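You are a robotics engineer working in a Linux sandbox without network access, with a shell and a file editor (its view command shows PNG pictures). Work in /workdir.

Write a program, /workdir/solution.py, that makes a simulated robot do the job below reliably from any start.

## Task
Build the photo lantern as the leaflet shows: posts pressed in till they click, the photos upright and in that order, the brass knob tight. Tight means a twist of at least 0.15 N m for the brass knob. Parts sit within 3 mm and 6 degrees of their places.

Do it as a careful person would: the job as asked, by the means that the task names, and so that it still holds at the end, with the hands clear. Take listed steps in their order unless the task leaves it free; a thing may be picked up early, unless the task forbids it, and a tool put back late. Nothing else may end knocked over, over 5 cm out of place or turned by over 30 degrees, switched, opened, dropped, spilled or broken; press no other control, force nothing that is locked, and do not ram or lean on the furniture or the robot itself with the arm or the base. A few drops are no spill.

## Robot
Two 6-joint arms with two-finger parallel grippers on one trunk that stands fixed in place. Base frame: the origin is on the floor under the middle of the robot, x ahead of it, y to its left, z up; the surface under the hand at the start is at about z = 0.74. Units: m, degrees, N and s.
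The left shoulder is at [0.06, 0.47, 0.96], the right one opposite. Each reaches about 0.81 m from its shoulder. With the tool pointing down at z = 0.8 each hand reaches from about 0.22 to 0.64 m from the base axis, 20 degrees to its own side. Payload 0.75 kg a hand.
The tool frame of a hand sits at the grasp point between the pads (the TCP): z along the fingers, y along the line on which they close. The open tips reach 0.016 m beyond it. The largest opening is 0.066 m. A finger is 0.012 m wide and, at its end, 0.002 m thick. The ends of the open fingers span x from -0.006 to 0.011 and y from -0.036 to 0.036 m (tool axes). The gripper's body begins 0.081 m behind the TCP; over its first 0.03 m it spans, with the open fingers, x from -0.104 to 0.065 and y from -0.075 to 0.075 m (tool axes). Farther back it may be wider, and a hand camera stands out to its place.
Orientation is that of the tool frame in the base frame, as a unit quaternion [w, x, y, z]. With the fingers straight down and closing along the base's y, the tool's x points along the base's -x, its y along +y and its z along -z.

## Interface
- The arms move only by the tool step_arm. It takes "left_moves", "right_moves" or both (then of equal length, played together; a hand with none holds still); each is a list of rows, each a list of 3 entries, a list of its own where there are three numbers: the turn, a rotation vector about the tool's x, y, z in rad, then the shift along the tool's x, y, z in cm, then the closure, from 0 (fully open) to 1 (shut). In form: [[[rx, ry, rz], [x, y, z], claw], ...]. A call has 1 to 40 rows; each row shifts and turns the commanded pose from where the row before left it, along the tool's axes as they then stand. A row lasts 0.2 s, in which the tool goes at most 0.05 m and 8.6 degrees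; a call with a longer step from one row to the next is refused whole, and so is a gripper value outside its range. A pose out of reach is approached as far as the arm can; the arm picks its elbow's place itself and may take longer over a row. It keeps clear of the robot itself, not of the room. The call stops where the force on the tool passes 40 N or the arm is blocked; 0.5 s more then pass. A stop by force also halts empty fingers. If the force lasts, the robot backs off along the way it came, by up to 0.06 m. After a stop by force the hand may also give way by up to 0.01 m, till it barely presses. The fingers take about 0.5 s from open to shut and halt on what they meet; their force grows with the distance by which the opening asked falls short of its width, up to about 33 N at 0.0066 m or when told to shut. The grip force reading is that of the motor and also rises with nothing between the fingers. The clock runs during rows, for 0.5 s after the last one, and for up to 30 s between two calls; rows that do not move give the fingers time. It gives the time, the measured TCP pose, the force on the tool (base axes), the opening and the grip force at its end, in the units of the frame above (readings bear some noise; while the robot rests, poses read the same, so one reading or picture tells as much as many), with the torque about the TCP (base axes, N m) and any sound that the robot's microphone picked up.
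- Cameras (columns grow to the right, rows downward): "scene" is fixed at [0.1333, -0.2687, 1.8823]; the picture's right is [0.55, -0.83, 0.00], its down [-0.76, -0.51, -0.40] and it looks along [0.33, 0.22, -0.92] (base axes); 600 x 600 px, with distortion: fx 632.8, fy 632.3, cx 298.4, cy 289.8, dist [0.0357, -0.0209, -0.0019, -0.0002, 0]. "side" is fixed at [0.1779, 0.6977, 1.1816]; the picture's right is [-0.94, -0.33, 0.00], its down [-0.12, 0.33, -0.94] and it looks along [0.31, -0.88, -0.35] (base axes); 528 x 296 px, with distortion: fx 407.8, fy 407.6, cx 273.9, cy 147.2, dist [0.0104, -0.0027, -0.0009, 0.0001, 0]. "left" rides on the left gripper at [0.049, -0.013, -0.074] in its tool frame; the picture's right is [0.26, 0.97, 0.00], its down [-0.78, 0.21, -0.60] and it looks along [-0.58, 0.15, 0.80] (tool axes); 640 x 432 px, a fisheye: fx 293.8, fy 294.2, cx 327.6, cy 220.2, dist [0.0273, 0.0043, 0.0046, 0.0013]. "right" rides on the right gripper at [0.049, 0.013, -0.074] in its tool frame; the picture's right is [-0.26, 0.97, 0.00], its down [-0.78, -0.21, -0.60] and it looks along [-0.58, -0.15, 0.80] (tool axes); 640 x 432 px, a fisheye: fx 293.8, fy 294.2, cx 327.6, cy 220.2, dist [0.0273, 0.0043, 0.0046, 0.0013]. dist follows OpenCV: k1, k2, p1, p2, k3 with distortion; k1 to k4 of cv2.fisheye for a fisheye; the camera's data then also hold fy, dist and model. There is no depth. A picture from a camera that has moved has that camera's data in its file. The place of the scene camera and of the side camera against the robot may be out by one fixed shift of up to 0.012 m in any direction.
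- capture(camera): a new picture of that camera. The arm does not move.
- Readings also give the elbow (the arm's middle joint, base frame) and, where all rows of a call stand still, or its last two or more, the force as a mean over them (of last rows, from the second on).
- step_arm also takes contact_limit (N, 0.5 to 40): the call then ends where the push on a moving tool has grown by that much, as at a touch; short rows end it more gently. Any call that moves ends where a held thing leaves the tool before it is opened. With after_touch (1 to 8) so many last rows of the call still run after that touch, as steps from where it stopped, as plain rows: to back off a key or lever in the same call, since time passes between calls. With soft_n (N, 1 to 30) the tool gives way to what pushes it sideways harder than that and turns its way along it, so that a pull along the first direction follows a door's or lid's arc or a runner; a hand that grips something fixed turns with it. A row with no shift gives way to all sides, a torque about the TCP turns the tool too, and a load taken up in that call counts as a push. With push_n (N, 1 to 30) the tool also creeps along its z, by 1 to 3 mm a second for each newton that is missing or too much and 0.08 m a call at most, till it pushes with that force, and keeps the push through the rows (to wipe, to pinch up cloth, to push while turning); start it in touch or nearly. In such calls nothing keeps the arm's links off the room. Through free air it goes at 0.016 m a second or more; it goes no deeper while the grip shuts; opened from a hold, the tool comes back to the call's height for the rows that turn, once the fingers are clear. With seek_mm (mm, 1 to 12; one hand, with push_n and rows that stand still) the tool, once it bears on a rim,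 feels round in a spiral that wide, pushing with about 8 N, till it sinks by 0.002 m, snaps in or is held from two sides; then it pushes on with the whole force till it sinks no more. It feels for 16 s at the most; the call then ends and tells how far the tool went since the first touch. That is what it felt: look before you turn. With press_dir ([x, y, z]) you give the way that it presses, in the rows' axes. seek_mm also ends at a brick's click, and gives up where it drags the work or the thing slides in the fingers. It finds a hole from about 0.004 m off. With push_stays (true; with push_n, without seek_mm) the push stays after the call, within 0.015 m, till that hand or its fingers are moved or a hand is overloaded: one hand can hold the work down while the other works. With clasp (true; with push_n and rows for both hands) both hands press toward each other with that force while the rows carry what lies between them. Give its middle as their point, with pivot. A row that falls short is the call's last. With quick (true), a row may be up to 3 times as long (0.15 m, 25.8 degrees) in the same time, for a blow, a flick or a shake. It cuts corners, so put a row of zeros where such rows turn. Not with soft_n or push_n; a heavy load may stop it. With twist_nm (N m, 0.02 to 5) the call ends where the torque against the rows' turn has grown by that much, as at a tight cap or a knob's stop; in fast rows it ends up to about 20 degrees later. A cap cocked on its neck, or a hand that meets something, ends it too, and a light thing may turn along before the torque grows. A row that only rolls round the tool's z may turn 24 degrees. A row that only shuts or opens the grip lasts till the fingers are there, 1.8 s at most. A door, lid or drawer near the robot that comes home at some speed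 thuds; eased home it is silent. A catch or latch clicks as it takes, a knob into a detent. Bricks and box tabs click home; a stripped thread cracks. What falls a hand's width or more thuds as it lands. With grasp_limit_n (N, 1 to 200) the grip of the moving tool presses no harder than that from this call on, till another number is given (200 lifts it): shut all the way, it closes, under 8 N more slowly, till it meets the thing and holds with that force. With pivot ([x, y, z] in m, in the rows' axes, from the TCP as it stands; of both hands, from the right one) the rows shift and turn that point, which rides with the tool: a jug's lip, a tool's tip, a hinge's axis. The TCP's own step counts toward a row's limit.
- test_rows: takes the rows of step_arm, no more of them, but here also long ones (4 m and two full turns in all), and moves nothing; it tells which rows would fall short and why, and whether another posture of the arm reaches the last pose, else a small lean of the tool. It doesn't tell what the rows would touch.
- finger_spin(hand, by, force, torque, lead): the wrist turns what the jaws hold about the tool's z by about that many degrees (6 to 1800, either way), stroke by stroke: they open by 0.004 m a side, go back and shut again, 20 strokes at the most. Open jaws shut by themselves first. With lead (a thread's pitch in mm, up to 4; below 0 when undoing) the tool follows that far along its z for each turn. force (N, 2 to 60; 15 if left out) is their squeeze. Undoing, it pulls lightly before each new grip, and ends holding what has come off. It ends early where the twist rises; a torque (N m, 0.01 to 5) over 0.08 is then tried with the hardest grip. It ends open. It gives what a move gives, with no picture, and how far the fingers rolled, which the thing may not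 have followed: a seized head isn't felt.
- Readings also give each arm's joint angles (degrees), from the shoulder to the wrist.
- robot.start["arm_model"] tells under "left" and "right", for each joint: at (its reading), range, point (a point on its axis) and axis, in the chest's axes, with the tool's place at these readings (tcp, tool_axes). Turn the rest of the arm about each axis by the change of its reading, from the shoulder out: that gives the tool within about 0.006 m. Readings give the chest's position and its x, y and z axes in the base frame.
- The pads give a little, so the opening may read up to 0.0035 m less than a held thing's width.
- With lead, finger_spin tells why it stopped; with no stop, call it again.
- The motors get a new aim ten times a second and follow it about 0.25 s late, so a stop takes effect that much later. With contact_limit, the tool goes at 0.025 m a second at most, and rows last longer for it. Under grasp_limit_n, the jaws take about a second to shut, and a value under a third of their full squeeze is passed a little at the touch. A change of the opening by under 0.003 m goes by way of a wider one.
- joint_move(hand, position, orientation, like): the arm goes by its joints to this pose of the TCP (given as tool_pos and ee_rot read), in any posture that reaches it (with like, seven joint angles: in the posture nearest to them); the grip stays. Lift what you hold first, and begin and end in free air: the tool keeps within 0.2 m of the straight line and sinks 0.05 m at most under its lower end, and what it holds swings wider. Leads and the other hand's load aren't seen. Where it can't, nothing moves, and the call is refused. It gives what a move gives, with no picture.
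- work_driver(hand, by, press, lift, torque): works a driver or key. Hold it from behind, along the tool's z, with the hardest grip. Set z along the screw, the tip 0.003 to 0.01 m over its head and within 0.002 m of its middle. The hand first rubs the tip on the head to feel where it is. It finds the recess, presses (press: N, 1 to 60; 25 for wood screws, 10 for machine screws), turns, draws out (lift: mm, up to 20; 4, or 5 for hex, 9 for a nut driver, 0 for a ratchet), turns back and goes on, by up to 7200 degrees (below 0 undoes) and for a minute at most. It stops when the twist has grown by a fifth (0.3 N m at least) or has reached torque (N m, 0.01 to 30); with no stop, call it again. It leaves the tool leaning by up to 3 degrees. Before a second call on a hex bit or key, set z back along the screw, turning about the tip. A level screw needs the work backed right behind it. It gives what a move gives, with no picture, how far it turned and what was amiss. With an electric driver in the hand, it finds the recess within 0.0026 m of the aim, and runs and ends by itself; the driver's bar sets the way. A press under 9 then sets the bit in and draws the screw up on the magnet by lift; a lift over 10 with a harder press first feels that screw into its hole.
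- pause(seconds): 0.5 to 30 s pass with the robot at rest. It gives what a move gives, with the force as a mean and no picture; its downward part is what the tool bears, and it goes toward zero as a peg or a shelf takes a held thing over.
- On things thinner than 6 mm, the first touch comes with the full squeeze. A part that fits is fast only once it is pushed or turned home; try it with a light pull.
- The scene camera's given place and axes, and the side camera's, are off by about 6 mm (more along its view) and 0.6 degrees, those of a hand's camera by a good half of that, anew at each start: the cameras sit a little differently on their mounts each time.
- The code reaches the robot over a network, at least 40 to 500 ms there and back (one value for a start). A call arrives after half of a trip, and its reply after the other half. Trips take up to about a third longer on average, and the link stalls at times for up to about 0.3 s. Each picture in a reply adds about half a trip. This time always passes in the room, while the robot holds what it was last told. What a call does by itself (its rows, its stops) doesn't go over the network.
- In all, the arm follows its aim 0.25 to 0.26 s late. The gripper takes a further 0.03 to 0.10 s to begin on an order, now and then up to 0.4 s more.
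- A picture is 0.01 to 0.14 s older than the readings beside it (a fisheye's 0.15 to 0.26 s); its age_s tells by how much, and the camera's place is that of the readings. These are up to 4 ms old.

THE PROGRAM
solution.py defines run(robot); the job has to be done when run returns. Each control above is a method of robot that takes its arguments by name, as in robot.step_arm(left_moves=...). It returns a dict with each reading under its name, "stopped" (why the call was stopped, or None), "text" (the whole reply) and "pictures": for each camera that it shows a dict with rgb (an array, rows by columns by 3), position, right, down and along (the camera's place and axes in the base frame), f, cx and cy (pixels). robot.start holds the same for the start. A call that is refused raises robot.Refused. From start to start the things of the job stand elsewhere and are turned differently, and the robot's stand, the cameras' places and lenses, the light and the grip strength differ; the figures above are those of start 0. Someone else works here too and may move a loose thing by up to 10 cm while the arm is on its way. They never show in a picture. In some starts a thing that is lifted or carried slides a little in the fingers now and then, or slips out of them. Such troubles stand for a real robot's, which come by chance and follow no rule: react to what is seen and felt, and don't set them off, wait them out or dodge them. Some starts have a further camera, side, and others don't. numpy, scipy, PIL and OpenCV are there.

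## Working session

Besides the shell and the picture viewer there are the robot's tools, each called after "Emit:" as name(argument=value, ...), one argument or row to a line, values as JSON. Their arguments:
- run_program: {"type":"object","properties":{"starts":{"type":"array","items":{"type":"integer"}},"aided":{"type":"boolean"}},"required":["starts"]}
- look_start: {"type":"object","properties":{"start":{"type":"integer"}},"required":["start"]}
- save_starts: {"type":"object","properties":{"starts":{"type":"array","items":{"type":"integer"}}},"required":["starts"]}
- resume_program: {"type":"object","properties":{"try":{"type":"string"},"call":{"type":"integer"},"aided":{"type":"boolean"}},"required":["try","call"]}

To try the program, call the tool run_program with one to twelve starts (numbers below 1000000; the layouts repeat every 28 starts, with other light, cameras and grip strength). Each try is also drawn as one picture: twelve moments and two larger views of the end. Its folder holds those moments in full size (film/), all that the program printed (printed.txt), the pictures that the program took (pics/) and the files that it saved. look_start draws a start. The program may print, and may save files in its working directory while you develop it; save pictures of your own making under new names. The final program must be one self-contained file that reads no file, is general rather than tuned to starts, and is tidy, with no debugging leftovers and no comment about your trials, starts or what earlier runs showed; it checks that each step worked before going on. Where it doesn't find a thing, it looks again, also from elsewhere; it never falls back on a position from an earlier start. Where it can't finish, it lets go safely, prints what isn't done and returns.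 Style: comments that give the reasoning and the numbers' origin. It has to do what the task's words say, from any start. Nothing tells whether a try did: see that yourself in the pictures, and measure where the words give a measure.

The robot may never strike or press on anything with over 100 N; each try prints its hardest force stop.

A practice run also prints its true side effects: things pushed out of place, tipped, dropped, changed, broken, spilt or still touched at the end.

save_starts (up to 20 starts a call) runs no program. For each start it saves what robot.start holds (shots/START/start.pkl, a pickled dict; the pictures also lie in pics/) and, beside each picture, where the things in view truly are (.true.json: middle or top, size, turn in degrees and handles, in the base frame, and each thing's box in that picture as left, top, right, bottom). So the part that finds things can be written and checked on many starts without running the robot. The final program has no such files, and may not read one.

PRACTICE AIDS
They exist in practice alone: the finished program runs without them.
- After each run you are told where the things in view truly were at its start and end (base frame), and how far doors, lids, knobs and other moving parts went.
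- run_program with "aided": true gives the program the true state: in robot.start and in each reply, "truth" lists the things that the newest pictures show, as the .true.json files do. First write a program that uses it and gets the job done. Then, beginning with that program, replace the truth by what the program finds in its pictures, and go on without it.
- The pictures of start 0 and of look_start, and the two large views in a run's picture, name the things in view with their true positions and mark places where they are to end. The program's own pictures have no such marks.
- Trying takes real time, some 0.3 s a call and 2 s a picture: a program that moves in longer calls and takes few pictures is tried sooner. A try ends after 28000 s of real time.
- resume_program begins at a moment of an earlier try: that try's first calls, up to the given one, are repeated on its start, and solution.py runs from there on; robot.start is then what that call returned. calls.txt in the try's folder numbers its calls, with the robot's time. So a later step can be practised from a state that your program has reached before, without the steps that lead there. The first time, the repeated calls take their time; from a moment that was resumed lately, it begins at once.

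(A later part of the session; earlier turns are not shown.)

```bash
cd /workdir; cat src/35_kit* src/40_vision*
```

```text
DOWN = np.diag([-1.0, 1, -1])  # the tool's axes with the fingers straight down
TIP = np.array([4, 0, 16]) * MM  # between the fingers' ends, which are what touches a part
LYING = spread((0.3, 0.3, 0.03), (0.03, 0.03, 0.2))  # what a part that lies flat may have stirred between two looks
STANDING = spread((0.2, 0.2, 0.05), 0.15)            # the same for one that stands loose in a hole or slot
SEEN = 0.33  # the share of a thing's edges that a picture meets: 0.5 to 0.8 where it is, under 0.3 where it isn't
ENOUGH = 36  # marks on edges; fewer than these may meet edges or miss them by chance
SIDES = [upright(0, 0, 0, i * 90 * DEG) @ pose((CORNER * MM, 0, BASE_TOP * MM)) for i in range(4)]

# Each part's tones less the board's (see tones), and how much they vary, from pictures under many lights.
WALNUT = (-0.6, 0.5, -0.07), (0.35, 0.13, 0.04)
TONES = {"base": WALNUT, "deck": WALNUT, "post": ((-0.95, 0.52, -0.06), (0.4, 0.13, 0.04)),
         "roof": ((-0.7, 0.03, -0.055), (0.3, 0.08, 0.025)), "votive": ((0.35, 0.18, 0.0), (0.3, 0.11, 0.04)),
         "cowl": ((0.2, 0.85, 0.19), (0.3, 0.4, 0.11)), "knob": ((-0.05, 0.83, 0.18), (0.4, 0.3, 0.07)),
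         "green photo": ((-0.36, 0.28, 0.3), (0.3, 0.25, 0.17)), "blue photo": ((-0.3, -0.35, -0.06), (0.3, 0.3, 0.04)),
         "orange photo": ((-0.35, 0.85, -0.01), (0.3, 0.35, 0.05)), "white photo": ((0.1, 0.12, -0.02), (0.3, 0.08, 0.025))}


class Hold:
    """A way to hold a part: the fingertips at a point (mm), the hand leaning back from it by pitch (degrees)."""

    def __init__(self, point, pitch, cost, heading=0):
        axes = turn(heading * DEG * Z) @ turn(-pitch * DEG * Y) @ DOWN
        self.tool, self.cost = pose(np.array(point) * MM, axes) @ pose(-TIP), cost


def low_hold(lowest, pitch, x=0.0, y=0.0):
    """A hold in which the lower corner of the 10 mm wide fingertip is at this height."""
    return Hold((x, y, lowest + 5 * abs(np.sin(pitch * DEG))), pitch, pitch / 60)


class Part(Thing):
    def __init__(self, name, shape, width, ways, holds, level=0, entry=0, clear=0):
        """width: between the fingers. ways: in how many ways round it looks the same. level: its seat's height.

        It first meets the lantern at entry over its seat, and can come in from the side at clear. All in mm.
        """
        super().__init__(name, shape, np.eye(4), spread(1, 1))
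        self.width, self.entry, self.clear = width * MM, entry * MM, clear * MM
        self.upright_holds = self.fitting_holds = holds
        self.tipping_holds = []  # to stand it up again
        self.turns = np.array([upright(0, 0, 0, i * 2 * np.pi / ways) for i in range(ways)])
        self.seat = pose(level * MM * Z)  # its pose against the base when built in
        self.tone, self.stir, self.faint = TONES[name], LYING, SEEN
        self.approach = 50 * MM  # the hand comes and goes this far along its fingers
        self.drops = (0.0,)      # heights over its seat at which it may be let go
        self.tilts = (0,)        # at which it can come to rest (degrees)
        self.lost = True         # not seen yet, or no longer seen where it was
        self.fallen = False      # it has slipped out of a hand or isn't seen upright, so it may lie in any way
        self.source = None       # where it last stood

    @property
    def toppled(self):
        return tilt_of(self.pose) > 45 * DEG

    @property
    def holds(self):
        return self.toppled and self.tipping_holds or self.upright_holds

    def may_topple(self, tilts, waist):
        """A hand that works at the board can lean by 55 degrees one way and by 44 the other: enough to tip a part over."""
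        self.tilts = tilts
        self.tipping_holds = [Hold((2 * np.sign(p), 0, waist), p, 0) for p in (50, -38, 142, -130, 90, 115, -65)]

    def lies(self):
        """Its axes for all the ways in which it may lie loose."""
        standing = np.arange(0, 360 / len(self.turns), 7.5) if len(self.turns) <= 4 else [0]
        return [tipped(yaw, tilt) for tilt in (self.tilts if self.fallen else [0])
                for yaw in (range(0, 360, 15) if tilt % 180 else standing)]


def tipped(yaw, tilt):
    return turn(yaw * DEG * Z) @ turn(tilt * DEG * Y)


class Kit:
    def __init__(self):
        self.board = Thing("board", board_shape(), np.eye(4))
        self.leaflet = Thing("leaflet", leaflet_shape(), np.eye(4))
        leans = 0, 10, 20, 30, 40, 48, 55  # flatter still, and the hand's camera would touch the board
        # Every hold is as deep as there is room for, so that a part that slides a little stays in the hand.
        # The base is wider than the hand opens: one finger goes into its recess, the other outside.
        self.base = Part("base", base_shape(), 39, 4,
                         [low_hold(RECESS_FLOOR + 0.5, p, 2, y) for p in leans[1:] for y in (-40.5, 40.5)])
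        # A hand that leans by about 30 degrees sees the foot of the post that it holds.
        holds, shape = [Hold((0, 0, 72), p, ((p - 27) / 15) ** 2) for p in range(20, 55, 5)], post_shape()
        self.posts = [Part("post", shape, 20, 4, holds, BASE_TOP, TENON, TENON + 15) for _ in RACK_PLACES]
        holds = [low_hold(31, 5.5, 0.3), low_hold(34, 72)] + [low_hold(22, p) for p in (0, 15, 30, 45, 60)]
        self.votive = Part("votive", votive_shape(), 40, 24, holds, RECESS_FLOOR, BASE_TOP - RECESS_FLOOR, PEG_TOP + 16)
        self.votive.fitting_holds = holds[:1]  # only so do the fingers pass between the posts
        # A far photo needs a flat hand near its corner. That hand would meet the posts, so it lets go early.
        holds = [Hold((0, 6, z), p, (p / 50) ** 2 + (z - 76) / 8, 90)
                 for p, z in ((10, 76), (17, 76), (24, 76), (31, 76), (38, 82), (45, 88))]
        holds += [Hold((0, -aside, 88), p, (p / 50) ** 2 + aside / 12 + 3, 90) for aside in (12, 24) for p in (45, 55, 65)]
        shape = photo_shape()
        self.photos = [Part(colour + " photo", shape, 4, 2, holds, BASE_TOP, POST_TOP, PEG_TOP + 12)
                       for colour in ("green", "blue", "orange", "white")]  # in the leaflet's order
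        level = BASE_TOP + POST_TOP
        holds = [low_hold(16, p) for p in leans]
        self.deck = Part("deck", deck_shape(), 20, 4, holds, level, PEG_TOP - POST_TOP, 25)
        level, stud = level + DECK_TOP, STUD_TOP - DECK_TOP  # how far the stud still stands out
        holds = [low_hold(23.2, p) for p in leans]
        self.roof = Part("roof", roof_shape(), 38, 4, holds, level, BLOCK_TOP - DECK_TOP, stud + 14)
        level, stud = level + ROOF_TOP, stud - ROOF_TOP
        self.cowl = Part("cowl", cowl_shape(), 50.5, 24, [low_hold(1.8, p) for p in leans], level, stud, stud + 14)
        level, stud = level + COWL_TOP, stud - COWL_TOP
        self.knob = Part("knob", knob_shape(), 25, 24, [low_hold(2.5, p) for p in leans], level, stud, stud + 14)
        self.knob.fitting_holds = self.knob.upright_holds[:1]  # only an upright hand can roll it round
        self.knob.approach = 33 * MM  # up there, every millimetre of reach counts

        for part in self.posts + self.photos:
            part.stir = STANDING
        for photo in self.photos:
            photo.drops = 0.0, 20 * MM  # the grooves guide it
        for post in self.posts:
            post.may_topple((0, 90), 62)
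        self.votive.may_topple((0, 90), 24)
        self.cowl.may_topple((0, 90, 170), 4)
        self.knob.may_topple((0, 90, 180), 7.3)
        self.cowl.faint = self.knob.faint = 0.24  # polished brass has soft edges
        self.parts = [self.base, *self.posts, self.votive, *self.photos, self.deck, self.roof, self.cowl, self.knob]
        self.strewn = [self.deck, self.roof, self.cowl, self.knob, self.votive]  # these have no stand or rack

    def give_seats(self, corners, first_side):
        """The photos follow each other anticlockwise, seen from above."""
        for post, corner in zip(self.posts, corners):
            post.seat = pose(corner)
        for i, photo in enumerate(self.photos):
            photo.seat = SIDES[(first_side + i) % 4]


# ---------------------------------------------------------------------------
# Fitting shapes to the edges in a picture
# ---------------------------------------------------------------------------

PIXEL_SHIFT = -0.5  # the given centre counts from a pixel's corner, OpenCV from its middle
GAMMA = 1.5       # pixel values to this power are about proportional to light
BINS = 12         # directions that edges are sorted into for the coarse search
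SPACING = 4.0     # px between the points at which an edge is measured
EDGE_NOISE = 1.5  # px; several times the scatter of one point, as neighbours err together


def contrast(change):
    """The size of a change of red, green and blue. Hue counts more, as shadows have none."""
    return np.sqrt(change.mean(-1) ** 2 + 3 * change.var(-1))


def camera_pose(picture):
    axes = np.c_[picture["right"], picture["down"], picture["along"]]
    return pose(picture["position"], Rotation.from_matrix(axes).as_matrix())


class View:
    """One picture. The camera sits at anchor @ mount; fits move the anchor."""

    def __init__(self, picture, anchor, mount=np.eye(4)):
        self.rgb = np.asarray(picture["rgb"])
        self.fisheye = picture.get("model") == "fisheye"
        self.focal = np.array([picture["f"], picture.get("fy", picture["f"])])
        self.centre = np.array([picture["cx"], picture["cy"]]) + PIXEL_SHIFT
        self.dist = np.r_[picture.get("dist", []), np.zeros(5)]
        self.anchor, self.mount = anchor, mount
        self.riders = []  # things that hide the view and move with it, in the anchor's frame
        self.image = cv2.GaussianBlur(self.rgb.astype(np.float32), (0, 0), 0.7)
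        self.light = cv2.GaussianBlur((self.rgb.astype(np.float32) / 255) ** GAMMA, (0, 0), 0.7)
        self._maps = {}

    @property
    def camera(self):
        return self.anchor @ self.mount

    def project(self, points):
        x, y, z = np.moveaxis(carry(inverse(self.camera), points), -1, 0)
        k = self.dist
        if self.fisheye:
            r = np.hypot(x, y) + 1e-12
            angle = np.minimum(np.arctan2(r, z), 1.6)
            s = angle ** 2
            scale = angle * (1 + s * (k[0] + s * (k[1] + s * (k[2] + s * k[3])))) / r
            u, v = x * scale, y * scale
        else:
            x, y = np.clip(x / np.maximum(z, 1e-3), -1.2, 1.2), np.clip(y / np.maximum(z, 1e-3), -1.2, 1.2)
            s = x * x + y * y
            scale = 1 + s * (k[0] + s * (k[1] + s * k[4]))
            u = x * scale + 2 * k[2] * x * y + k[3] * (s + 2 * x * x)
            v = y * scale + k[2] * (s + 2 * y * y) + 2 * k[3] * x * y
        return np.stack([u, v], -1) * self.focal + self.centre

    def inside(self, pixels, border=4):
        size = np.array(self.rgb.shape[1::-1])
        ok = ((pixels > border) & (pixels < size - 1 - border)).all(-1)
        if self.fisheye:  # the lens draws a disc of 1.14 focal lengths
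            ok &= norm(pixels - self.centre) < 1.14 * self.focal[0] - 2 * border
        return ok

    def sample(self, image, pixels):
        pixels = pixels.astype(np.float32)
        return cv2.remap(image, pixels[..., 0], pixels[..., 1], cv2.INTER_LINEAR, borderMode=cv2.BORDER_REPLICATE)

    def with_riders(self, things):
        return [*things, *(rider.at(self.anchor @ rider.pose) for rider in self.riders)]

    def hidden(self, points, things):
        eye = self.camera[:3, 3]
        rays = (points - eye) / norm(points - eye)[:, None]
        out = np.zeros(len(points), bool)
        for thing in self.with_riders(things):
            back = inverse(thing.pose)
            for solid in thing.shape.solids:
                to = carry(thing.pose, solid.middle) - eye
                near = np.flatnonzero(~out & (to @ to - (rays @ to) ** 2 < (solid.radius + 3 * abs(thing.margin)) ** 2))
                if len(near):
                    out[near] = solid.hides(carry(back, eye), carry(back, points[near]), thing.margin)
        return out

    def covered(self, things):
        """Which pixels the things and the riders cover."""
        mask = np.zeros(self.rgb.shape[:2], np.uint8)
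        for thing in self.with_riders(things):
            for solid in thing.shape.solids:
                points = carry(thing.pose, solid.skin)
                points = points[carry(inverse(self.camera), points)[:, 2] > 0]
                if len(points) > 2:
                    cv2.fillConvexPoly(mask, cv2.convexHull(self.project(points).round().astype(np.int32)), 1)
        return mask > 0

    def marks(self, things, others=(), spacing=SPACING):
        """Points on the edges that the things show, evenly spaced in the picture."""
        eye = self.camera[:3, 3]
        rows = []
        for number, thing in enumerate(things):
            own = thing.shape.seen_from(carry(inverse(thing.pose), eye))
            rows.append(np.c_[carry(thing.pose, own[:, :3]), own[:, 3:6] @ thing.pose[:3, :3].T,
                              own[:, 6:8], own[:, 8] + 10000 * number, np.full(len(own), number)])
        rows = np.concatenate(rows)
        rows = rows[self.inside(self.project(rows[:, :3]))]
        rows = rows[~self.hidden(rows[:, :3], [*things, *others])]
        pixels = self.project(rows[:, :3])
        along = self.project(rows[:, :3] + 1e-5 * rows[:, 3:6]) - pixels
        length = norm(along) * rows[:, 6] / 1e-5
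        across = along[:, ::-1] * (1, -1) / (norm(along)[:, None] + 1e-12)
        keep = np.flatnonzero(np.diff(np.floor(np.cumsum(np.r_[0, length]) / spacing)))
        weight = np.ones(len(keep))
        if len(rows) > 12 and len(keep):
            # Two edges that run side by side within the blur can't be told apart.
            distance, other = cKDTree(pixels).query(pixels[keep], 12)
            parallel = abs(np.einsum("ij,ikj->ik", across[keep], across[other])) > 0.8
            weight[((distance < 2.6) & parallel & (rows[other, 8] != rows[keep, 8:9])).any(1)] = 0.2
            # The board's lines are 1 mm wide, and fade from a picture as they get narrower than a pixel.
            beside = self.project(rows[keep, :3] + MM * np.cross(rows[keep, 3:6], Z)) - pixels[keep]
            weight *= np.where(rows[keep, 7] == LINE, np.interp(abs((beside * across[keep]).sum(1)), (0.3, 1), (0, 1)), 1)
        return Marks(rows[keep, :3], pixels[keep], across[keep], rows[keep, 7].astype(int),
                     rows[keep, 9].astype(int), weight)

    def motion(self, marks, origin):
        """How the marks' pixels move with a change of pose about origin: n x 2 x 6."""
        shift = np.stack([self.project(marks.points + 1e-5 * axis) - marks.pixels for axis in np.eye(3)], -1) / 1e-5
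        return np.concatenate([shift, np.cross((marks.points - origin)[:, None], shift)], -1)

    def peaks(self, marks, reach):
        """Where edges cross each mark's normal (px) and how clear each is (0 to 1)."""
        steps = np.arange(-reach - 4, reach + 5.0)
        middle = marks.pixels[:, None] + steps[:, None] * marks.across[:, None]
        along = (marks.across[:, ::-1] * (1, -1))[:, None]
        light = np.mean([self.sample(self.light, middle + t * along) for t in (-2, -1, 0, 1, 2)], 0)
        profile = 255 * light ** (1 / GAMMA)
        # The lens blurs light, not pixel values, so an edge lies where the light changes fastest.
        response, slope = contrast(light[:, 4:-2] - light[:, 2:-4]), (profile[:, 4:-2] - profile[:, 2:-4]) / 2
        size = contrast(slope)
        clear = size ** 2 / (size ** 2 + 3.0 * size + 2.0 ** 2)
        clear[(marks.kind == HOLE)[:, None] & (slope.mean(-1) > 0)] = 0
        lines = marks.kind == LINE
        grey = profile[lines].mean(-1)
        before, after = grey[:, 3:-3] - grey[:, :-6], grey[:, 3:-3] - grey[:, 6:]
        height = np.maximum(np.minimum(before, after), 0)
        response[lines], clear[lines] = before + after, height ** 2 / (height ** 2 + 3.5 ** 2)
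        a, b, c = response[:, :-2], response[:, 1:-1], response[:, 2:]
        top = (b > a) & (b >= c)
        fine = np.where(top, (a - c) / np.minimum(2 * (a - 2 * b + c), -1e-6), 0)
        return steps[4:-4] + fine, np.where(top, clear[:, 1:-1], 0)

    def edge_maps(self, blur):
        """For each direction, how near a step (first BINS maps) or a pale line (the others) is."""
        if not self._maps:
            self._maps[0] = self._thin_edges()
        if blur not in self._maps:
            near = [cv2.GaussianBlur(m, (0, 0), blur) * (2.5 * blur) for m in self._maps[0]]
            self._maps[blur] = np.minimum(near, 1).astype(np.float16)
        return self._maps[blur]

    def _thin_edges(self):
        dx, dy = (cv2.Sobel(self.image, -1, *order, scale=1 / 8) for order in ((1, 0), (0, 1)))
        grey = self.image.mean(-1)
        grid = np.stack(np.meshgrid(np.arange(grey.shape[1]), np.arange(grey.shape[0])), -1).astype(np.float32)
        u, v = np.meshgrid(np.arange(-7, 8), np.arange(-7, 8))
        steps, lines, thin_steps, thin_lines = [], [], [], []
        for angle in np.arange(BINS) * np.pi / BINS:
            c, s = np.float32(np.cos(angle)), np.float32(np.sin(angle))

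            def smear(image, length):
                kernel = np.exp(-(u * c + v * s) ** 2 / 0.5 - (v * c - u * s) ** 2 / (2 * length ** 2))
                return cv2.filter2D(image, -1, (kernel / kernel.sum()).astype(np.float32))

            def beside(image, distance):
                return np.maximum(*(self.sample(image, grid + np.array([c, s]) * d) for d in (distance, -distance)))

            step = contrast(smear(dx * c + dy * s, 1.5))
            long = smear(grey, 3.5)
            line = np.maximum(long - beside(long, 3), 0)
            steps.append(step)
            lines.append(line)
            thin_steps.append((step >= beside(step, 1)) * step ** 2 / (step ** 2 + 3.0 * step + 3.0 ** 2))
            thin_lines.append((line >= beside(line, 1)) * line ** 2 / (line ** 2 + 3.0 ** 2))
        # An edge counts only in the directions that lie within about 20 degrees of its own.
        return np.concatenate([np.array(thin_steps) * (np.array(steps) > 0.9 * np.max(steps, 0)),
                               np.array(thin_lines) * (np.array(lines) > 0.6 * np.max(lines, 0))])

    def edge_score(self, marks, pixels, blur):
        """How near the marks come to edges of their direction, for each set of pixels that they might have."""
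        maps = self.edge_maps(blur)
        layer = np.round(np.arctan2(marks.across[:, 1], marks.across[:, 0]) * BINS / np.pi).astype(int) % BINS
        u, v = (np.clip(pixels[..., i] + 0.5, 0, maps.shape[2 - i] - 1).astype(int) for i in (0, 1))
        return maps[layer + BINS * (marks.kind == LINE), v, u].astype(np.float32) @ marks.weight / (marks.weight.sum() + 1)

    def search(self, marks, origin, cov, count=6, budget=12000):
        """The changes of pose, within cov, that best lay the marks on edges."""
        if len(marks.points) < 8:
            return [np.zeros(6)]
        marks = marks.thinned(300)
        root = np.linalg.cholesky(cov + 1e-14 * np.eye(6))
        motion = self.motion(marks, origin)
        # Try the directions that move the picture most, in steps of equally many pixels.
        _, size, ways = np.linalg.svd((motion @ root).reshape(-1, 6) / np.sqrt(len(motion)), full_matrices=False)
        step = 3.0
        while np.prod(2 * np.floor(3 * size / step) + 1) > 2 * budget:
            step *= 1.1
        ranges = [np.arange(-n, n + 1) * step / (s + 1e-9) for s, n in zip(size, np.floor(3 * size / step))]
        sigmas = np.stack(np.meshgrid(*ranges), -1).reshape(-1, 6)
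        sigmas = sigmas[norm(sigmas) < 3.3]
        changes = sigmas @ ways @ root.T
        score = [self.edge_score(marks, marks.pixels + np.tensordot(some, motion, (1, 2)), 2 if step < 5 else 3)
                 for some in np.array_split(changes, len(changes) // 2000 + 1)]
        score = np.concatenate(score) * (1 - 0.01 * norm(sigmas) ** 2)
        best = []
        while len(best) < count and score.max() > 0:
            top = score.argmax()
            best.append(changes[top])
            score[norm((sigmas - sigmas[top]) * size) < 1.8 * step] = 0
        return best or [np.zeros(6)]

    def fit(self, things, priors, others=(), reaches=(8, 3)):
        """Moves the things in priors (or this view, if it is a key) until the edges match.

        priors maps each to its expected pose and that pose's covariance. Returns
        a Fit: the covariances afterwards and how well each thing's edges were met.
        """
        keys = list(priors)
        stiffness = np.zeros((6 * len(keys),) * 2)
        for i, key in enumerate(keys):
            stiffness[6 * i:6 * i + 6, 6 * i:6 * i + 6] = np.linalg.inv(priors[key][1] + 1e-12 * np.eye(6))
        total, met, marks = stiffness, np.zeros(0), None
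        for reach in reaches:
            marks = self.marks(things, others)
            met = np.zeros(len(marks.points))
            if len(marks.points) < 4:
                break
            places, clear = self.peaks(marks, reach)
            now = [key.anchor if key is self else key.pose for key in keys]
            strayed = np.concatenate([gap(at, priors[key][0]) for key, at in zip(keys, now)])
            columns = []
            for key, at in zip(keys, now):
                moved = np.array([-1 if key is self else key in (thing, thing.carrier) for thing in things])[marks.owner]
                columns.append(np.einsum("i,ij,ijk->ik", moved, marks.across, self.motion(marks, at[:3, 3])))
            jacobian = np.concatenate(columns, 1)
            change = np.zeros(len(strayed))
            # Each mark is drawn to the edges near it, in a window that narrows step by step.
            for window in np.r_[np.geomspace(0.6 * reach, 0.8, 10), 0.8, 0.8]:
                pull = clear * np.exp(-0.5 * ((places - (jacobian @ change)[:, None]) / window) ** 2)
                met = pull.sum(1)
                aim = (pull * places).sum(1) / (met + 1e-9)
                weight = marks.weight * met / (met + 0.3) / (EDGE_NOISE * max(1, window / 1.5)) ** 2
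                total = jacobian.T @ (weight[:, None] * jacobian) + stiffness
                change = np.linalg.solve(total, jacobian.T @ (weight * aim) - stiffness @ strayed)
            for i, (key, at) in enumerate(zip(keys, now)):
                setattr(key, "anchor" if key is self else "pose", nudged(at, change[6 * i:6 * i + 6]))
        cov = np.linalg.inv(total)
        return Fit({key: cov[6 * i:6 * i + 6, 6 * i:6 * i + 6] for i, key in enumerate(keys)},
                   {thing: marks.weight[marks.owner == i].sum() for i, thing in enumerate(things)},
                   {thing: (marks.weight * met)[marks.owner == i].sum() for i, thing in enumerate(things)})

    def find_self(self, things, cov, others=()):
        """Fits this view to things whose poses are known, from the most promising beginnings."""
        expected, tries = self.anchor, []
        for change in self.search(self.marks(things, others), expected[:3, 3], cov, budget=30000):
            self.anchor = nudged(expected, -change)
            tries.append((self.fit(things, {self: (expected, cov)}, others), self.anchor))
        fit, self.anchor = max(tries, key=lambda found: found[0].share())
        return fit

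    def find_thing(self, things, cov, others=(), count=6):
        """Fits the first thing, which lies within cov of its pose and carries the rest, to this view."""
        thing = things[0]
        expected, tries = thing.pose, []
        for change in [np.zeros(6)] + self.search(self.marks(things, others), expected[:3, 3], cov, count):
            thing.pose = nudged(expected, change)
            tries.append((self.fit(things, {thing: (expected, cov)}, others, (6, 4, 3)), thing.pose))
        fit, thing.pose = max(tries, key=lambda found: found[0].share())
        return fit

    def track(self, things, stirred, moved, others):
        """Follows a thing that has most likely only stirred, but may have moved (two covariances)."""
        thing, best = things[0], None
        expected = thing.pose
        for change in (stirred, moved, 6 * moved):
            thing.pose = expected
            fit = self.find_thing(things, thing.cov + change, others, 4)
            if not best or fit.share() > best[0].share() + 0.03 + 7 / (fit.count() + 4):  # more than by chance
                best = fit, thing.pose
            elif best[0].share() > 0.45:
                break
        fit, thing.pose = best
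        return fit


class Marks:
    def __init__(self, points, pixels, across, kind, owner, weight):
        self.points, self.pixels, self.across = points, pixels, across
        self.kind, self.owner, self.weight = kind, owner, weight

    def thinned(self, most):
        which = np.linspace(0, len(self.points) - 1, min(len(self.points), most)).astype(int)
        return Marks(*(value[which] for value in vars(self).values()))


class Fit:
    def __init__(self, cov, shown, met):
        self.cov, self.shown, self.met = cov, shown, met

    def count(self, *things):
        """How many marks the things show (all of them, if none is named)."""
        return sum(self.shown[thing] for thing in things or self.shown)

    def share(self, *things):
        """The share of those marks that lie on edges of the picture."""
        return sum(self.met[thing] for thing in things or self.shown) / (self.count(*things) + 4)
```

```bash
cd /workdir; cat src/45_finder* src/50_arm*
```

```text
# ---------------------------------------------------------------------------
# Finding things anywhere in a picture: colour proposes places, edges decide
# ---------------------------------------------------------------------------

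def tones(rgb):
    """Lightness, red against blue and green against both. Being logarithms, a colour cast only shifts them."""
    return np.log(rgb + 8) @ np.array([[1 / 3, 1, -0.5], [1 / 3, 0, 1], [1 / 3, -1, -0.5]], np.float32)


def table_grid(step, z):
    """Points over all the table that the arms can reach, rows along x."""
    x, y = np.meshgrid(np.arange(0.1, 0.9, step), np.arange(-0.8, 0.8, step), indexing="ij")
    return np.stack([x, y, np.full_like(x, z)], -1)


def find_board(view, board, riders, blinds):
    """The board is a bluish oblong on warm wood. What stands on it tells which way round it lies."""
    step = 5 * MM
    grid = table_grid(step, BOARD_Z)
    pixels = view.project(grid)
    light, warmth, _ = np.moveaxis(tones(view.sample(view.image, pixels)), -1, 0)
    seen = view.inside(pixels) & (light > np.percentile(light, 75) - 0.9)  # the robot and the floor are darker
    cool, warm = np.percentile(warmth[seen], (5, 70))
    bluish = (np.clip((cool + warm - 2 * warmth) / (warm - cool + 1e-6), -1, 1) * seen).astype(np.float32)
    reach = np.arange(-85, 86) * step
    offsets = np.stack(np.meshgrid(reach, reach, 0, indexing="ij"), -1)[:, :, 0]
    guesses = []
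    for yaw in np.arange(-90, 90, 3) * DEG:
        beyond = (abs(offsets @ turn(yaw * Z))[..., :2] - np.array(BOARD_HALF) * MM).max(-1)
        kernel = (beyond < 0) * np.where(beyond > -0.03, 1, 0.3) - ((beyond > 0) & (beyond < 0.03))
        score = cv2.filter2D(bluish, -1, kernel.astype(np.float32), borderType=cv2.BORDER_CONSTANT)
        guesses.append((score.max(), yaw, *grid.reshape(-1, 3)[score.argmax()]))
    _, yaw, *place = max(guesses)
    tries = []
    for way in (0, np.pi):
        board.pose = upright(*place, yaw + way)
        fit = view.find_thing([board, *riders], spread((8, 8, 12), (0.5, 0.5, 1.5)), blinds)
        tries.append((fit.share(), board.pose))
    share, found = max(tries, key=lambda found: found[0])
    # The board lies level on the table: whatever else was seen is the camera's error.
    board.pose = upright(*found[:2, 3], BOARD_Z, yaw_of(found))
    view.anchor = board.pose @ inverse(found) @ view.anchor
    return share


def tones_against_board(view, board, others):
    """The picture's tones less the board's, which takes out the light's and the camera's colour."""
    points = carry(board.pose, np.random.default_rng(0).uniform(-1, 1, (1500, 3)) * (*BOARD_HALF, 0) * MM)
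    points = points[view.inside(view.project(points))]
    points = points[~view.hidden(points, others)]
    picture = tones(view.image)
    if len(points) < 10:
        return None
    return picture - np.median(view.sample(picture, view.project(points)[None])[0], 0)


def find_leaflet(view, leaflet, board, others):
    """It stands about 0.3 m behind the board's middle line, anywhere along it."""
    tries = []
    for along in np.arange(-0.3, 0.31, 0.06):
        leaflet.pose = board.pose @ pose((0.3, along, TABLE_Z - BOARD_Z))
        fit = view.find_thing([leaflet], spread((12, 15, 1), (0.2, 0.2, 3)), others, 2)
        tries.append((fit.share(), leaflet.pose))
    share, leaflet.pose = max(tries, key=lambda found: found[0])
    return share


def beyond_board(board, points):
    """The level vectors from the nearest point of the board to these points."""
    own = carry(inverse(board.pose), points) * (1, 1, 0)
    half = np.array([*BOARD_HALF, 0]) * MM
    return (own - np.clip(own, -half, half)) @ board.pose[:3, :3].T


def laid(shape, at, board):
    """That pose let down on the board or on the table, or tilted across the board's edge."""
    skin = carry(at, shape.skin)
    low = skin[:, 2].min()
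    middle = np.r_[carry(at, sum(shape.box) / 2)[:2], low]
    out, slope, level = beyond_board(board, middle), 0.0, BOARD_Z
    if norm(out):
        foot = (skin[skin[:, 2] < low + MM] - middle) @ out / norm(out) + norm(out)
        slope = (BOARD_Z - TABLE_Z) / foot.max() if foot.min() < 0 and foot.max() > 20 * MM else 0
        level = BOARD_Z - slope * norm(out) if slope else TABLE_Z
    tilt = turn(np.cross(Z, out) / (norm(out) + 1e-9) * np.arctan(slope))
    return pose((*middle[:2], level), tilt) @ shifted(at, -middle)


def likeness(colours, part):
    return np.exp(-0.5 * (((colours - part.tone[0]) / part.tone[1]) ** 2).mean(-1))


def find_part(view, part, board, others, likely=()):
    """Looks for the part at likely poses, and all over and round the board. Returns a score and the pose."""
    best = 0.0, None
    colours = tones_against_board(view, board, others)
    if colours is None:
        return best
    alike = likeness(colours, part)
    alike = np.where(view.covered([board, *others]), np.minimum(alike, 0.3), alike)

    def colour_score(points):
        pixels = view.project(points)
        flat = pixels.reshape(-1, 2).astype(int).clip(0, np.array(alike.shape[::-1]) - 1)
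        return (alike[flat[:, 1], flat[:, 0]].reshape(pixels.shape[:-1]) * view.inside(pixels)).mean(-1)

    # Cells of 10 mm are sifted by colour, and those that pass are searched for edges in steps of 2.5 mm.
    cells = table_grid(10 * MM, BOARD_Z).reshape(-1, 3)
    out = norm(beyond_board(board, cells))
    cells[out > 0, 2] = TABLE_Z
    cells = cells[(out < 0.22) & view.inside(view.project(cells))]
    fine = np.array(list(itertools.product((-3.75, -1.25, 1.25, 3.75), repeat=2))) @ (X, Y) * MM
    guesses = []
    for axes in part.lies():
        rise = -(part.shape.skin @ axes[2]).min() * Z
        colour = colour_score(cells[:, None] + rise + part.shape.core @ axes.T)
        passed = np.flatnonzero(colour > max(0.2, 0.6 * colour.max(initial=0)))
        tiles = np.floor(cells[passed, :2] / 0.06) @ (1, 1000)
        for tile in np.unique(tiles):
            chosen = passed[tiles == tile]
            middle = cells[chosen].mean(0) + rise
            marks = view.marks([part.at(pose(middle, axes))], spacing=2).thinned(60)
            places = (cells[chosen, None] + rise + fine).reshape(-1, 3)
            pixels = view.project(marks.points + (places - middle)[:, None])
            score = view.edge_score(marks, pixels, 2) * np.repeat(colour[chosen], len(fine)) ** 0.5
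            guesses.append((score.max(), pose(places[score.argmax()], axes)))
    guesses = [at for _, at in sorted(guesses, key=lambda guess: -guess[0])]
    guesses = [at for tilt in part.tilts for at in [at for at in guesses if round(tilt_of(at) / DEG) == tilt][:10]]
    for number, at in enumerate([*likely, *guesses]):
        stand_in = part.at(at)
        for _ in range(2):
            if number >= len(likely):
                stand_in.pose = laid(part.shape, pose(stand_in.pose[:3, 3], at[:3, :3]), board)
            fit = view.fit([stand_in], {stand_in: (stand_in.pose, loosely(stand_in.pose))}, [board, *others], (6, 3))
        if part.fallen:  # it may lean on something
            fit = view.track([stand_in], loosely(stand_in.pose), spread(2, 5), [board, *others])
        score = fit.share() * colour_score(carry(stand_in.pose, part.shape.core)) ** 0.5
        if score > best[0] and (number < len(likely) or not any(stand_in.overlaps(other) for other in (board, *others))):
            best = score, stand_in.pose
    return best


def loosely(at):
    """The covariance of a pose that is only roughly known. What lies level stays level."""
    level = abs(at[2, :3]).max() > np.cos(1.5 * DEG)
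    return spread((4, 4, 0.1), (0.1, 0.1, 5)) if level else spread((4, 4, 1), (2, 2, 5))


def find_lantern(view, things, others):
    """Looks for the base, with what is built on it, round its last place. Returns a score and the pose."""
    base, tries = things[0], []
    last = base.pose
    for yaw in np.arange(-45, 45, 15) * DEG:
        base.pose = upright(*last[:2, 3], BOARD_Z, yaw_of(last) + yaw)
        tries.append((view.find_thing(things, spread((40, 40, 0.1), (0.1, 0.1, 4)), others, 3).share(), base.pose))
    base.pose = last
    return max(tries, key=lambda found: found[0])


def name_photos(views, photos, board, others):
    """The frames differ only in colour: swaps their poses, so that each photo stands where its colour is."""
    votes = np.zeros((len(photos),) * 2)
    for view in views:
        colours = tones_against_board(view, board, others)
        for i, frame in enumerate(photos):
            points = carry(frame.pose, frame.shape.core)
            points = points[view.inside(view.project(points))]
            points = points[~view.hidden(points, [other for other in others if other is not frame])]
            if len(points) and colours is not None:
                seen = view.sample(colours, view.project(points)[None])
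                votes[:, i] += [likeness(seen, photo).sum() for photo in photos]
    order = max(itertools.permutations(range(len(photos))), key=lambda order: np.trace(votes[:, order]))
    for photo, at in zip(photos, [photos[i].pose for i in order]):
        photo.pose = at


# ---------------------------------------------------------------------------
# One arm: its kinematics, its joints' friction, and how far it truly is from its readings
# ---------------------------------------------------------------------------

# Links (m) and the upper arm's bend, from robot.start["arm_model"].
UPPER_ARM, FOREARM, HAND, BEND = 0.3059, 0.300, 0.1997, 11.23 * DEG
STRETCH = 0.603  # shoulder to wrist at most, which leaves the elbow bent by 11 degrees
# The joints' ranges less a margin. The wrist stays bent, so that its two rolls never line up.
LOWEST = np.array([-120, -85, 20, -150, 10, -168]) * DEG
HIGHEST = np.array([120, 66, 165, 150, 120, 168]) * DEG
# A joint moves only once its command leads it by its sag plus or minus its friction (measured by
# moving to and fro). The sag is per metre of level distance from the joint to the tool.
SAG = np.array([0, 2.8, 1.2, 2, 2, 0]) * DEG
FRICTION = np.array([0.14, 1.18, 0.41, 0.08, 0.22, 0.1]) * DEG
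# The tool wanders by 0.4 mm while it moves in rows up to this long, and by three times as much in rows of 30 mm.
GENTLE = 5 * MM
WANDER = spread(0.4, 0.1)
OPEN = 0.066
MARGINAL = 10  # the cost of what can only just be done; ordinary costs are about 1
LOCAL = slice(-6, None)  # the error terms that hold only near the present posture


class Trouble(Exception):
    """A step didn't go as planned."""


class Arm:
    def __init__(self, robot, side):
        self.robot, self.side = robot, side
        start = robot.start
        self.shoulder = np.add(start["chest position"], start["arm_model"][side]["point"][1])
        self.signs = np.array([-1, 1, 1, -1, 1, -1] if side == "left" else [1] * 6)
        self.claw, self.clicked = 0.0, False
        self.load = self.grip = None  # the thing in the fingers and its pose in the tool's frame
        self.friction = FRICTION
        count = self.error_terms(HIGHEST).shape[1]
        self.errors, self.doubt = np.zeros(count), np.eye(count)
        self.read(start)
        self.aim = self.balanced(self.q)  # the joint angles of the commanded pose, as far as they are known
        self.view, self.looked_from = None, self.q
        self.mount = inverse(self.reading) @ camera_pose(start["pictures"][side])

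    # -- Kinematics

    def chain(self, q):
        """The poses of upper arm, forearm and tool, and the tool's Jacobian."""
        waist = turn(q[0] * Z)
        upper = pose(self.shoulder, waist @ turn((q[1] + BEND) * Y))
        fore = pose(carry(upper, UPPER_ARM * Z), waist @ turn((q[1] + q[2]) * Y))
        wrist, rolled = carry(fore, FOREARM * Z), fore[:3, :3] @ turn(q[3] * Z)
        axes = rolled @ turn(q[4] * Y) @ turn(q[5] * Z)
        tool = pose(wrist + HAND * axes[:, 2], axes)
        about = np.array([Z, waist[:, 1], waist[:, 1], fore[:3, 2], rolled[:, 1], axes[:, 2]])
        levers = tool[:3, 3] - np.array([self.shoulder, self.shoulder, fore[:3, 3], wrist, wrist, wrist])
        return upper, fore, tool, np.c_[np.cross(about, levers), about].T

    def joints_for(self, reading):
        """The joint angles for a pose as read (stretched at most to STRETCH), and the stretch it asks."""
        to = carry(reading, -HAND * Z) - self.shoulder
        length = np.clip(norm(to), 0.1, STRETCH)
        elbow = np.arccos((length ** 2 - UPPER_ARM ** 2 - FOREARM ** 2) / (2 * UPPER_ARM * FOREARM))
        shoulder = np.arccos(to[2] / norm(to)) - np.arctan2(FOREARM * np.sin(elbow), UPPER_ARM + FOREARM * np.cos(elbow))
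        waist = np.arctan2(to[1], to[0])
        rest = (turn(waist * Z) @ turn((shoulder + elbow) * Y)).T @ reading[:3, :3]
        return np.array([waist, shoulder - BEND, elbow + BEND, np.arctan2(rest[1, 2], rest[0, 2]),
                         tilt_of(rest), np.arctan2(rest[2, 1], -rest[2, 0])]), norm(to)

    def error_terms(self, q):
        """How each unknown error, at its usual size, takes the true tool away from the read one."""
        _, _, tool, jacobian = self.chain(q)
        zeros = jacobian * np.array([0.7, 0.7, 0.7, 2.5, 2.5, 2.5]) * DEG    # the joints' zero marks
        bending = -jacobian[:, 1:5] * jacobian[2, 1:5] * 2 * DEG             # links that give under their weight
        hand = both(tool[:3, :3]) @ spread(5, 1) ** 0.5                      # the hand on its flange
        stand = np.c_[np.eye(6)[:, :3] * (13 * MM, 13 * MM, 2 * MM),         # the shoulder against the board
                      np.r_[np.cross(Z, tool[:3, 3] - 0.45 * X), Z] * 0.7 * DEG]
        return np.c_[zeros, bending, hand, stand, spread(0.7, 0.15) ** 0.5]

    def tool_at(self, q):
        return nudged(self.chain(q)[2], self.error_terms(q) @ self.errors)

    def solve(self, tool, rounds=3):
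        """The joint angles that truly put the tool at that pose, and the stretch it asks."""
        q, stretch = self.joints_for(tool)
        for _ in range(rounds):
            q, stretch = self.joints_for(nudged(tool, -self.error_terms(q) @ self.errors))
        return q, stretch

    def strain(self, tool):
        """How awkward a pose is: about 1 near a limit, MARGINAL at it, infinite beyond."""
        if self.joints_for(tool)[1] > STRETCH + 0.05:
            return np.inf
        q, stretch = self.solve(tool, 1)
        spare = np.minimum(q - LOWEST, HIGHEST - q)[[1, 3, 4, 5]].min()
        if stretch > STRETCH + MM or spare < -DEG:
            return np.inf
        return (max(0, stretch - STRETCH + 0.035) / 0.03) ** 2 + max(0, 1 - spare / (20 * DEG)) ** 2 \
            + 0.04 * (q[3] ** 2 + q[5] ** 2) + MARGINAL * (stretch > STRETCH - 6 * MM or spare < 3 * DEG)

    def hand(self, tool, width, margin=-0.3 * MM):
        """The two fingers and the palm."""
        fingers = [Thing("finger", FINGERS[s], tool @ pose(s * width / 2 * Y), margin=margin) for s in FINGERS]
        return fingers + [Thing("palm", PALM, tool, margin=margin)]

    def links(self, q):
        return [Thing("link", LINK, at) for at in self.chain(q)[:2]]

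    def body(self, margin=0.0):
        return self.hand(self.tool, self.width, margin) + self.links(self.q)

    # -- What the readings and the camera tell

    def read(self, reply):
        def value(name):
            return np.array(reply[f"{self.side}_{name}"])

        self.width, self.force, self.torque = float(value("width")), value("contact_force"), value("torque")
        self.reading = pose(value("tool_pos"), Rotation.from_quat(np.roll(value("ee_rot"), -1)).as_matrix())
        # The joints read to 0.1 degrees, which is 1 mm at the hand; the pose fills in the rest.
        q = value("joint angles")[[0, 1, 3, 4, 5, 6]] * self.signs * DEG
        _, _, tool, jacobian = self.chain(q)
        weighted = jacobian.T @ np.linalg.inv(spread(0.04, 0.04))
        self.q = q + np.linalg.solve(weighted @ jacobian + np.eye(6) / (0.1 * DEG) ** 2, weighted @ gap(self.reading, tool))
        self.follow()

    def follow(self):
        self.tool = self.tool_at(self.q)
        if self.load:
            now = self.tool @ self.grip
            self.load.cov = turned_cov(self.load.cov, now[:3, :3] @ self.load.pose[:3, :3].T)
            self.load.pose = now

    def grips(self, part):
        """Whether the opening fits the part; the pads give by about 1 mm."""
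        return abs(self.width + MM - part.width) < min(0.4 * part.width, 4 * MM)

    def snap(self):
        """A view from the hand's camera, and the covariance of the tool's pose in it."""
        self.call("pause", seconds=0.5)  # a picture is up to 0.26 s old
        picture = self.robot.capture(camera=self.side)["pictures"][self.side]
        fading = np.ones(len(self.errors))
        fading[LOCAL] = 0.9 * np.exp(-norm(self.q - self.looked_from) / (25 * DEG))
        self.errors = self.errors * fading
        self.doubt = self.doubt * np.outer(fading, fading) + np.diag(1 - fading ** 2)
        self.looked_from = self.q
        self.follow()
        self.view = View(picture, self.tool, self.mount)
        self.view.riders = self.hand(np.eye(4), self.width, 1.2 * MM)[:2]
        return self.view, self.tool_cov()

    def imagined_view(self, tool):
        """The camera with the open hand at that pose; its picture means nothing."""
        view = copy.copy(self.view)
        view.anchor, view.riders = tool, self.hand(np.eye(4), OPEN)[:2]
        return view

    def tool_cov(self):
        terms = self.error_terms(self.q)
        return terms @ self.doubt @ terms.T

    def unsure(self):
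        """About how far the tool may be from where it is thought to be."""
        return np.trace(self.tool_cov()[:3, :3]) ** 0.5

    def forget(self):
        self.doubt = 0.75 * self.doubt + 0.25 * np.eye(len(self.doubt))

    def learn(self, tool, cov):
        """A Kalman update of the errors, from the tool's pose and covariance after a fit."""
        before = self.tool_cov()
        gain = self.doubt @ self.error_terms(self.q).T @ np.linalg.inv(before)
        as_read = self.chain(self.q)[2]
        self.errors = self.errors + gain @ (gap(tool, as_read) - gap(self.tool, as_read))
        self.doubt = self.doubt + gain @ (cov - before) @ gain.T
        self.follow()

    def find_camera(self, picture):
        """The camera sits a few millimetres off its stated place: the fingers' edges tell where."""
        view = View(picture, np.eye(4), self.mount)
        fit = view.find_self(self.hand(np.eye(4), self.width)[:2], spread(3.4, 0.25))
        self.mount = view.camera
        return fit.share()

    # -- Moving

    def call(self, name, **arguments):
        reply = getattr(self.robot, name)(**arguments)
        self.read(reply)
        self.clicked = self.clicked or "snap" in reply["text"].partition("heard")[2]
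        return reply

    def balanced(self, q):
        """The command that just carries the arm's weight at these joint angles."""
        return q + SAG * self.chain(q)[3][2]

    def play(self, path, rest=0, free=True, pace=GENTLE, **options):
        """Goes through joint angles, with each joint's command led past its friction.

        In free air, a joint that ends off its goal shows that its lead was misjudged.
        In touch (free is False) it is being held back, and nothing is learnt from it.
        """
        rows, goal, sense = [], self.q, np.zeros(6)
        now = self.chain(self.aim)[2]
        for q in path:
            moves = abs(q - goal) > 0.02 * DEG
            sense, goal = np.where(moves, np.sign(q - goal), sense), np.where(moves, q, goal)
            self.aim = self.balanced(goal) + sense * self.friction
            before, now = now, self.chain(self.aim)[2]
            rows += rows_for(inverse(before) @ now, self.claw, pace)
        rows += rows_for(np.eye(4), self.claw, pace) * rest
        for first in range(0, len(rows), 40):
            reply = self.call("step_arm", **{self.side + "_moves": rows[first:first + 40]}, **options)
            if reply["stopped"] or "out of reach" in reply["text"]:
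                self.aim = self.balanced(self.q)
                raise Trouble(reply["stopped"] or "out of reach")
        if free and len(path):
            # A miss within the tool's wander is mostly chance, so only a part of it counts.
            to_joints = np.linalg.inv(self.chain(goal)[3])
            miss, wander = goal - self.q, 2 * np.diag(to_joints @ WANDER @ to_joints.T) ** 0.5
            chance = np.clip(miss, -wander, wander)
            self.aim = self.aim - miss + 0.6 * chance
            self.friction = np.clip(self.friction + 0.08 * sense * chance, FRICTION / 2, FRICTION * 2)
        return reply

    def glide(self, tool, step=8 * MM, **options):
        """Along a straight line, easing in and out."""
        change = gap(tool, self.tool)
        shares = eased(max(norm(change[:3]), 0.15 * norm(change[3:])) / step)
        path = [self.solve(nudged(self.tool, share * change))[0] for share in shares]
        return self.play(path, pace=max(GENTLE, 1.1 * step), **options)

    def settle(self, tool, point=np.zeros(3), sideways=0.6 * MM, height=1.5 * MM, angle=0.8 * DEG, tries=8):
        """Small steps, till the point (in the tool's frame) is where that pose of the tool puts it."""
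        for _ in range(tries):
            miss = gap(tool @ pose(point), self.tool @ pose(point))
            if norm(miss[:2]) < sideways and abs(miss[2]) < height and norm(miss[3:]) < angle:
                return True
            step = self.solve(tool)[0] - self.q
            self.play([self.q + np.clip(step, -3 * DEG, 3 * DEG)])
        return False

    def relax(self):
        """Brings the command back to where the hand is, so that it presses on nothing."""
        self.play([self.q], free=False)

    def set_width(self, width):
        self.claw = float(np.clip(1 - width / OPEN, 0, 1))
        self.play([], rest=2)


def rows_for(step, claw, pace):
    """Rows for step_arm that make this step, each no longer than pace and within a row's limit of 8.6 degrees."""
    about = turn_vector(step[:3, :3])
    count = int(max(norm(step[:3, 3]) / pace, norm(about) / (8.3 * DEG))) + 1
    return [[(about / count).tolist(), (turn(-about * i / count) @ step[:3, 3] * 100 / count).tolist(), claw]
            for i in range(count)]


def eased(steps):
    """Shares of a way that is so many full steps long, with shorter steps at both ends."""
    count = int(np.ceil(steps + min(steps, 2)))
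    speed = np.minimum(np.minimum(np.arange(count), np.arange(count)[::-1]) + 1, 3)
    return np.cumsum(speed) / speed.sum() if count else np.ones(1)
```

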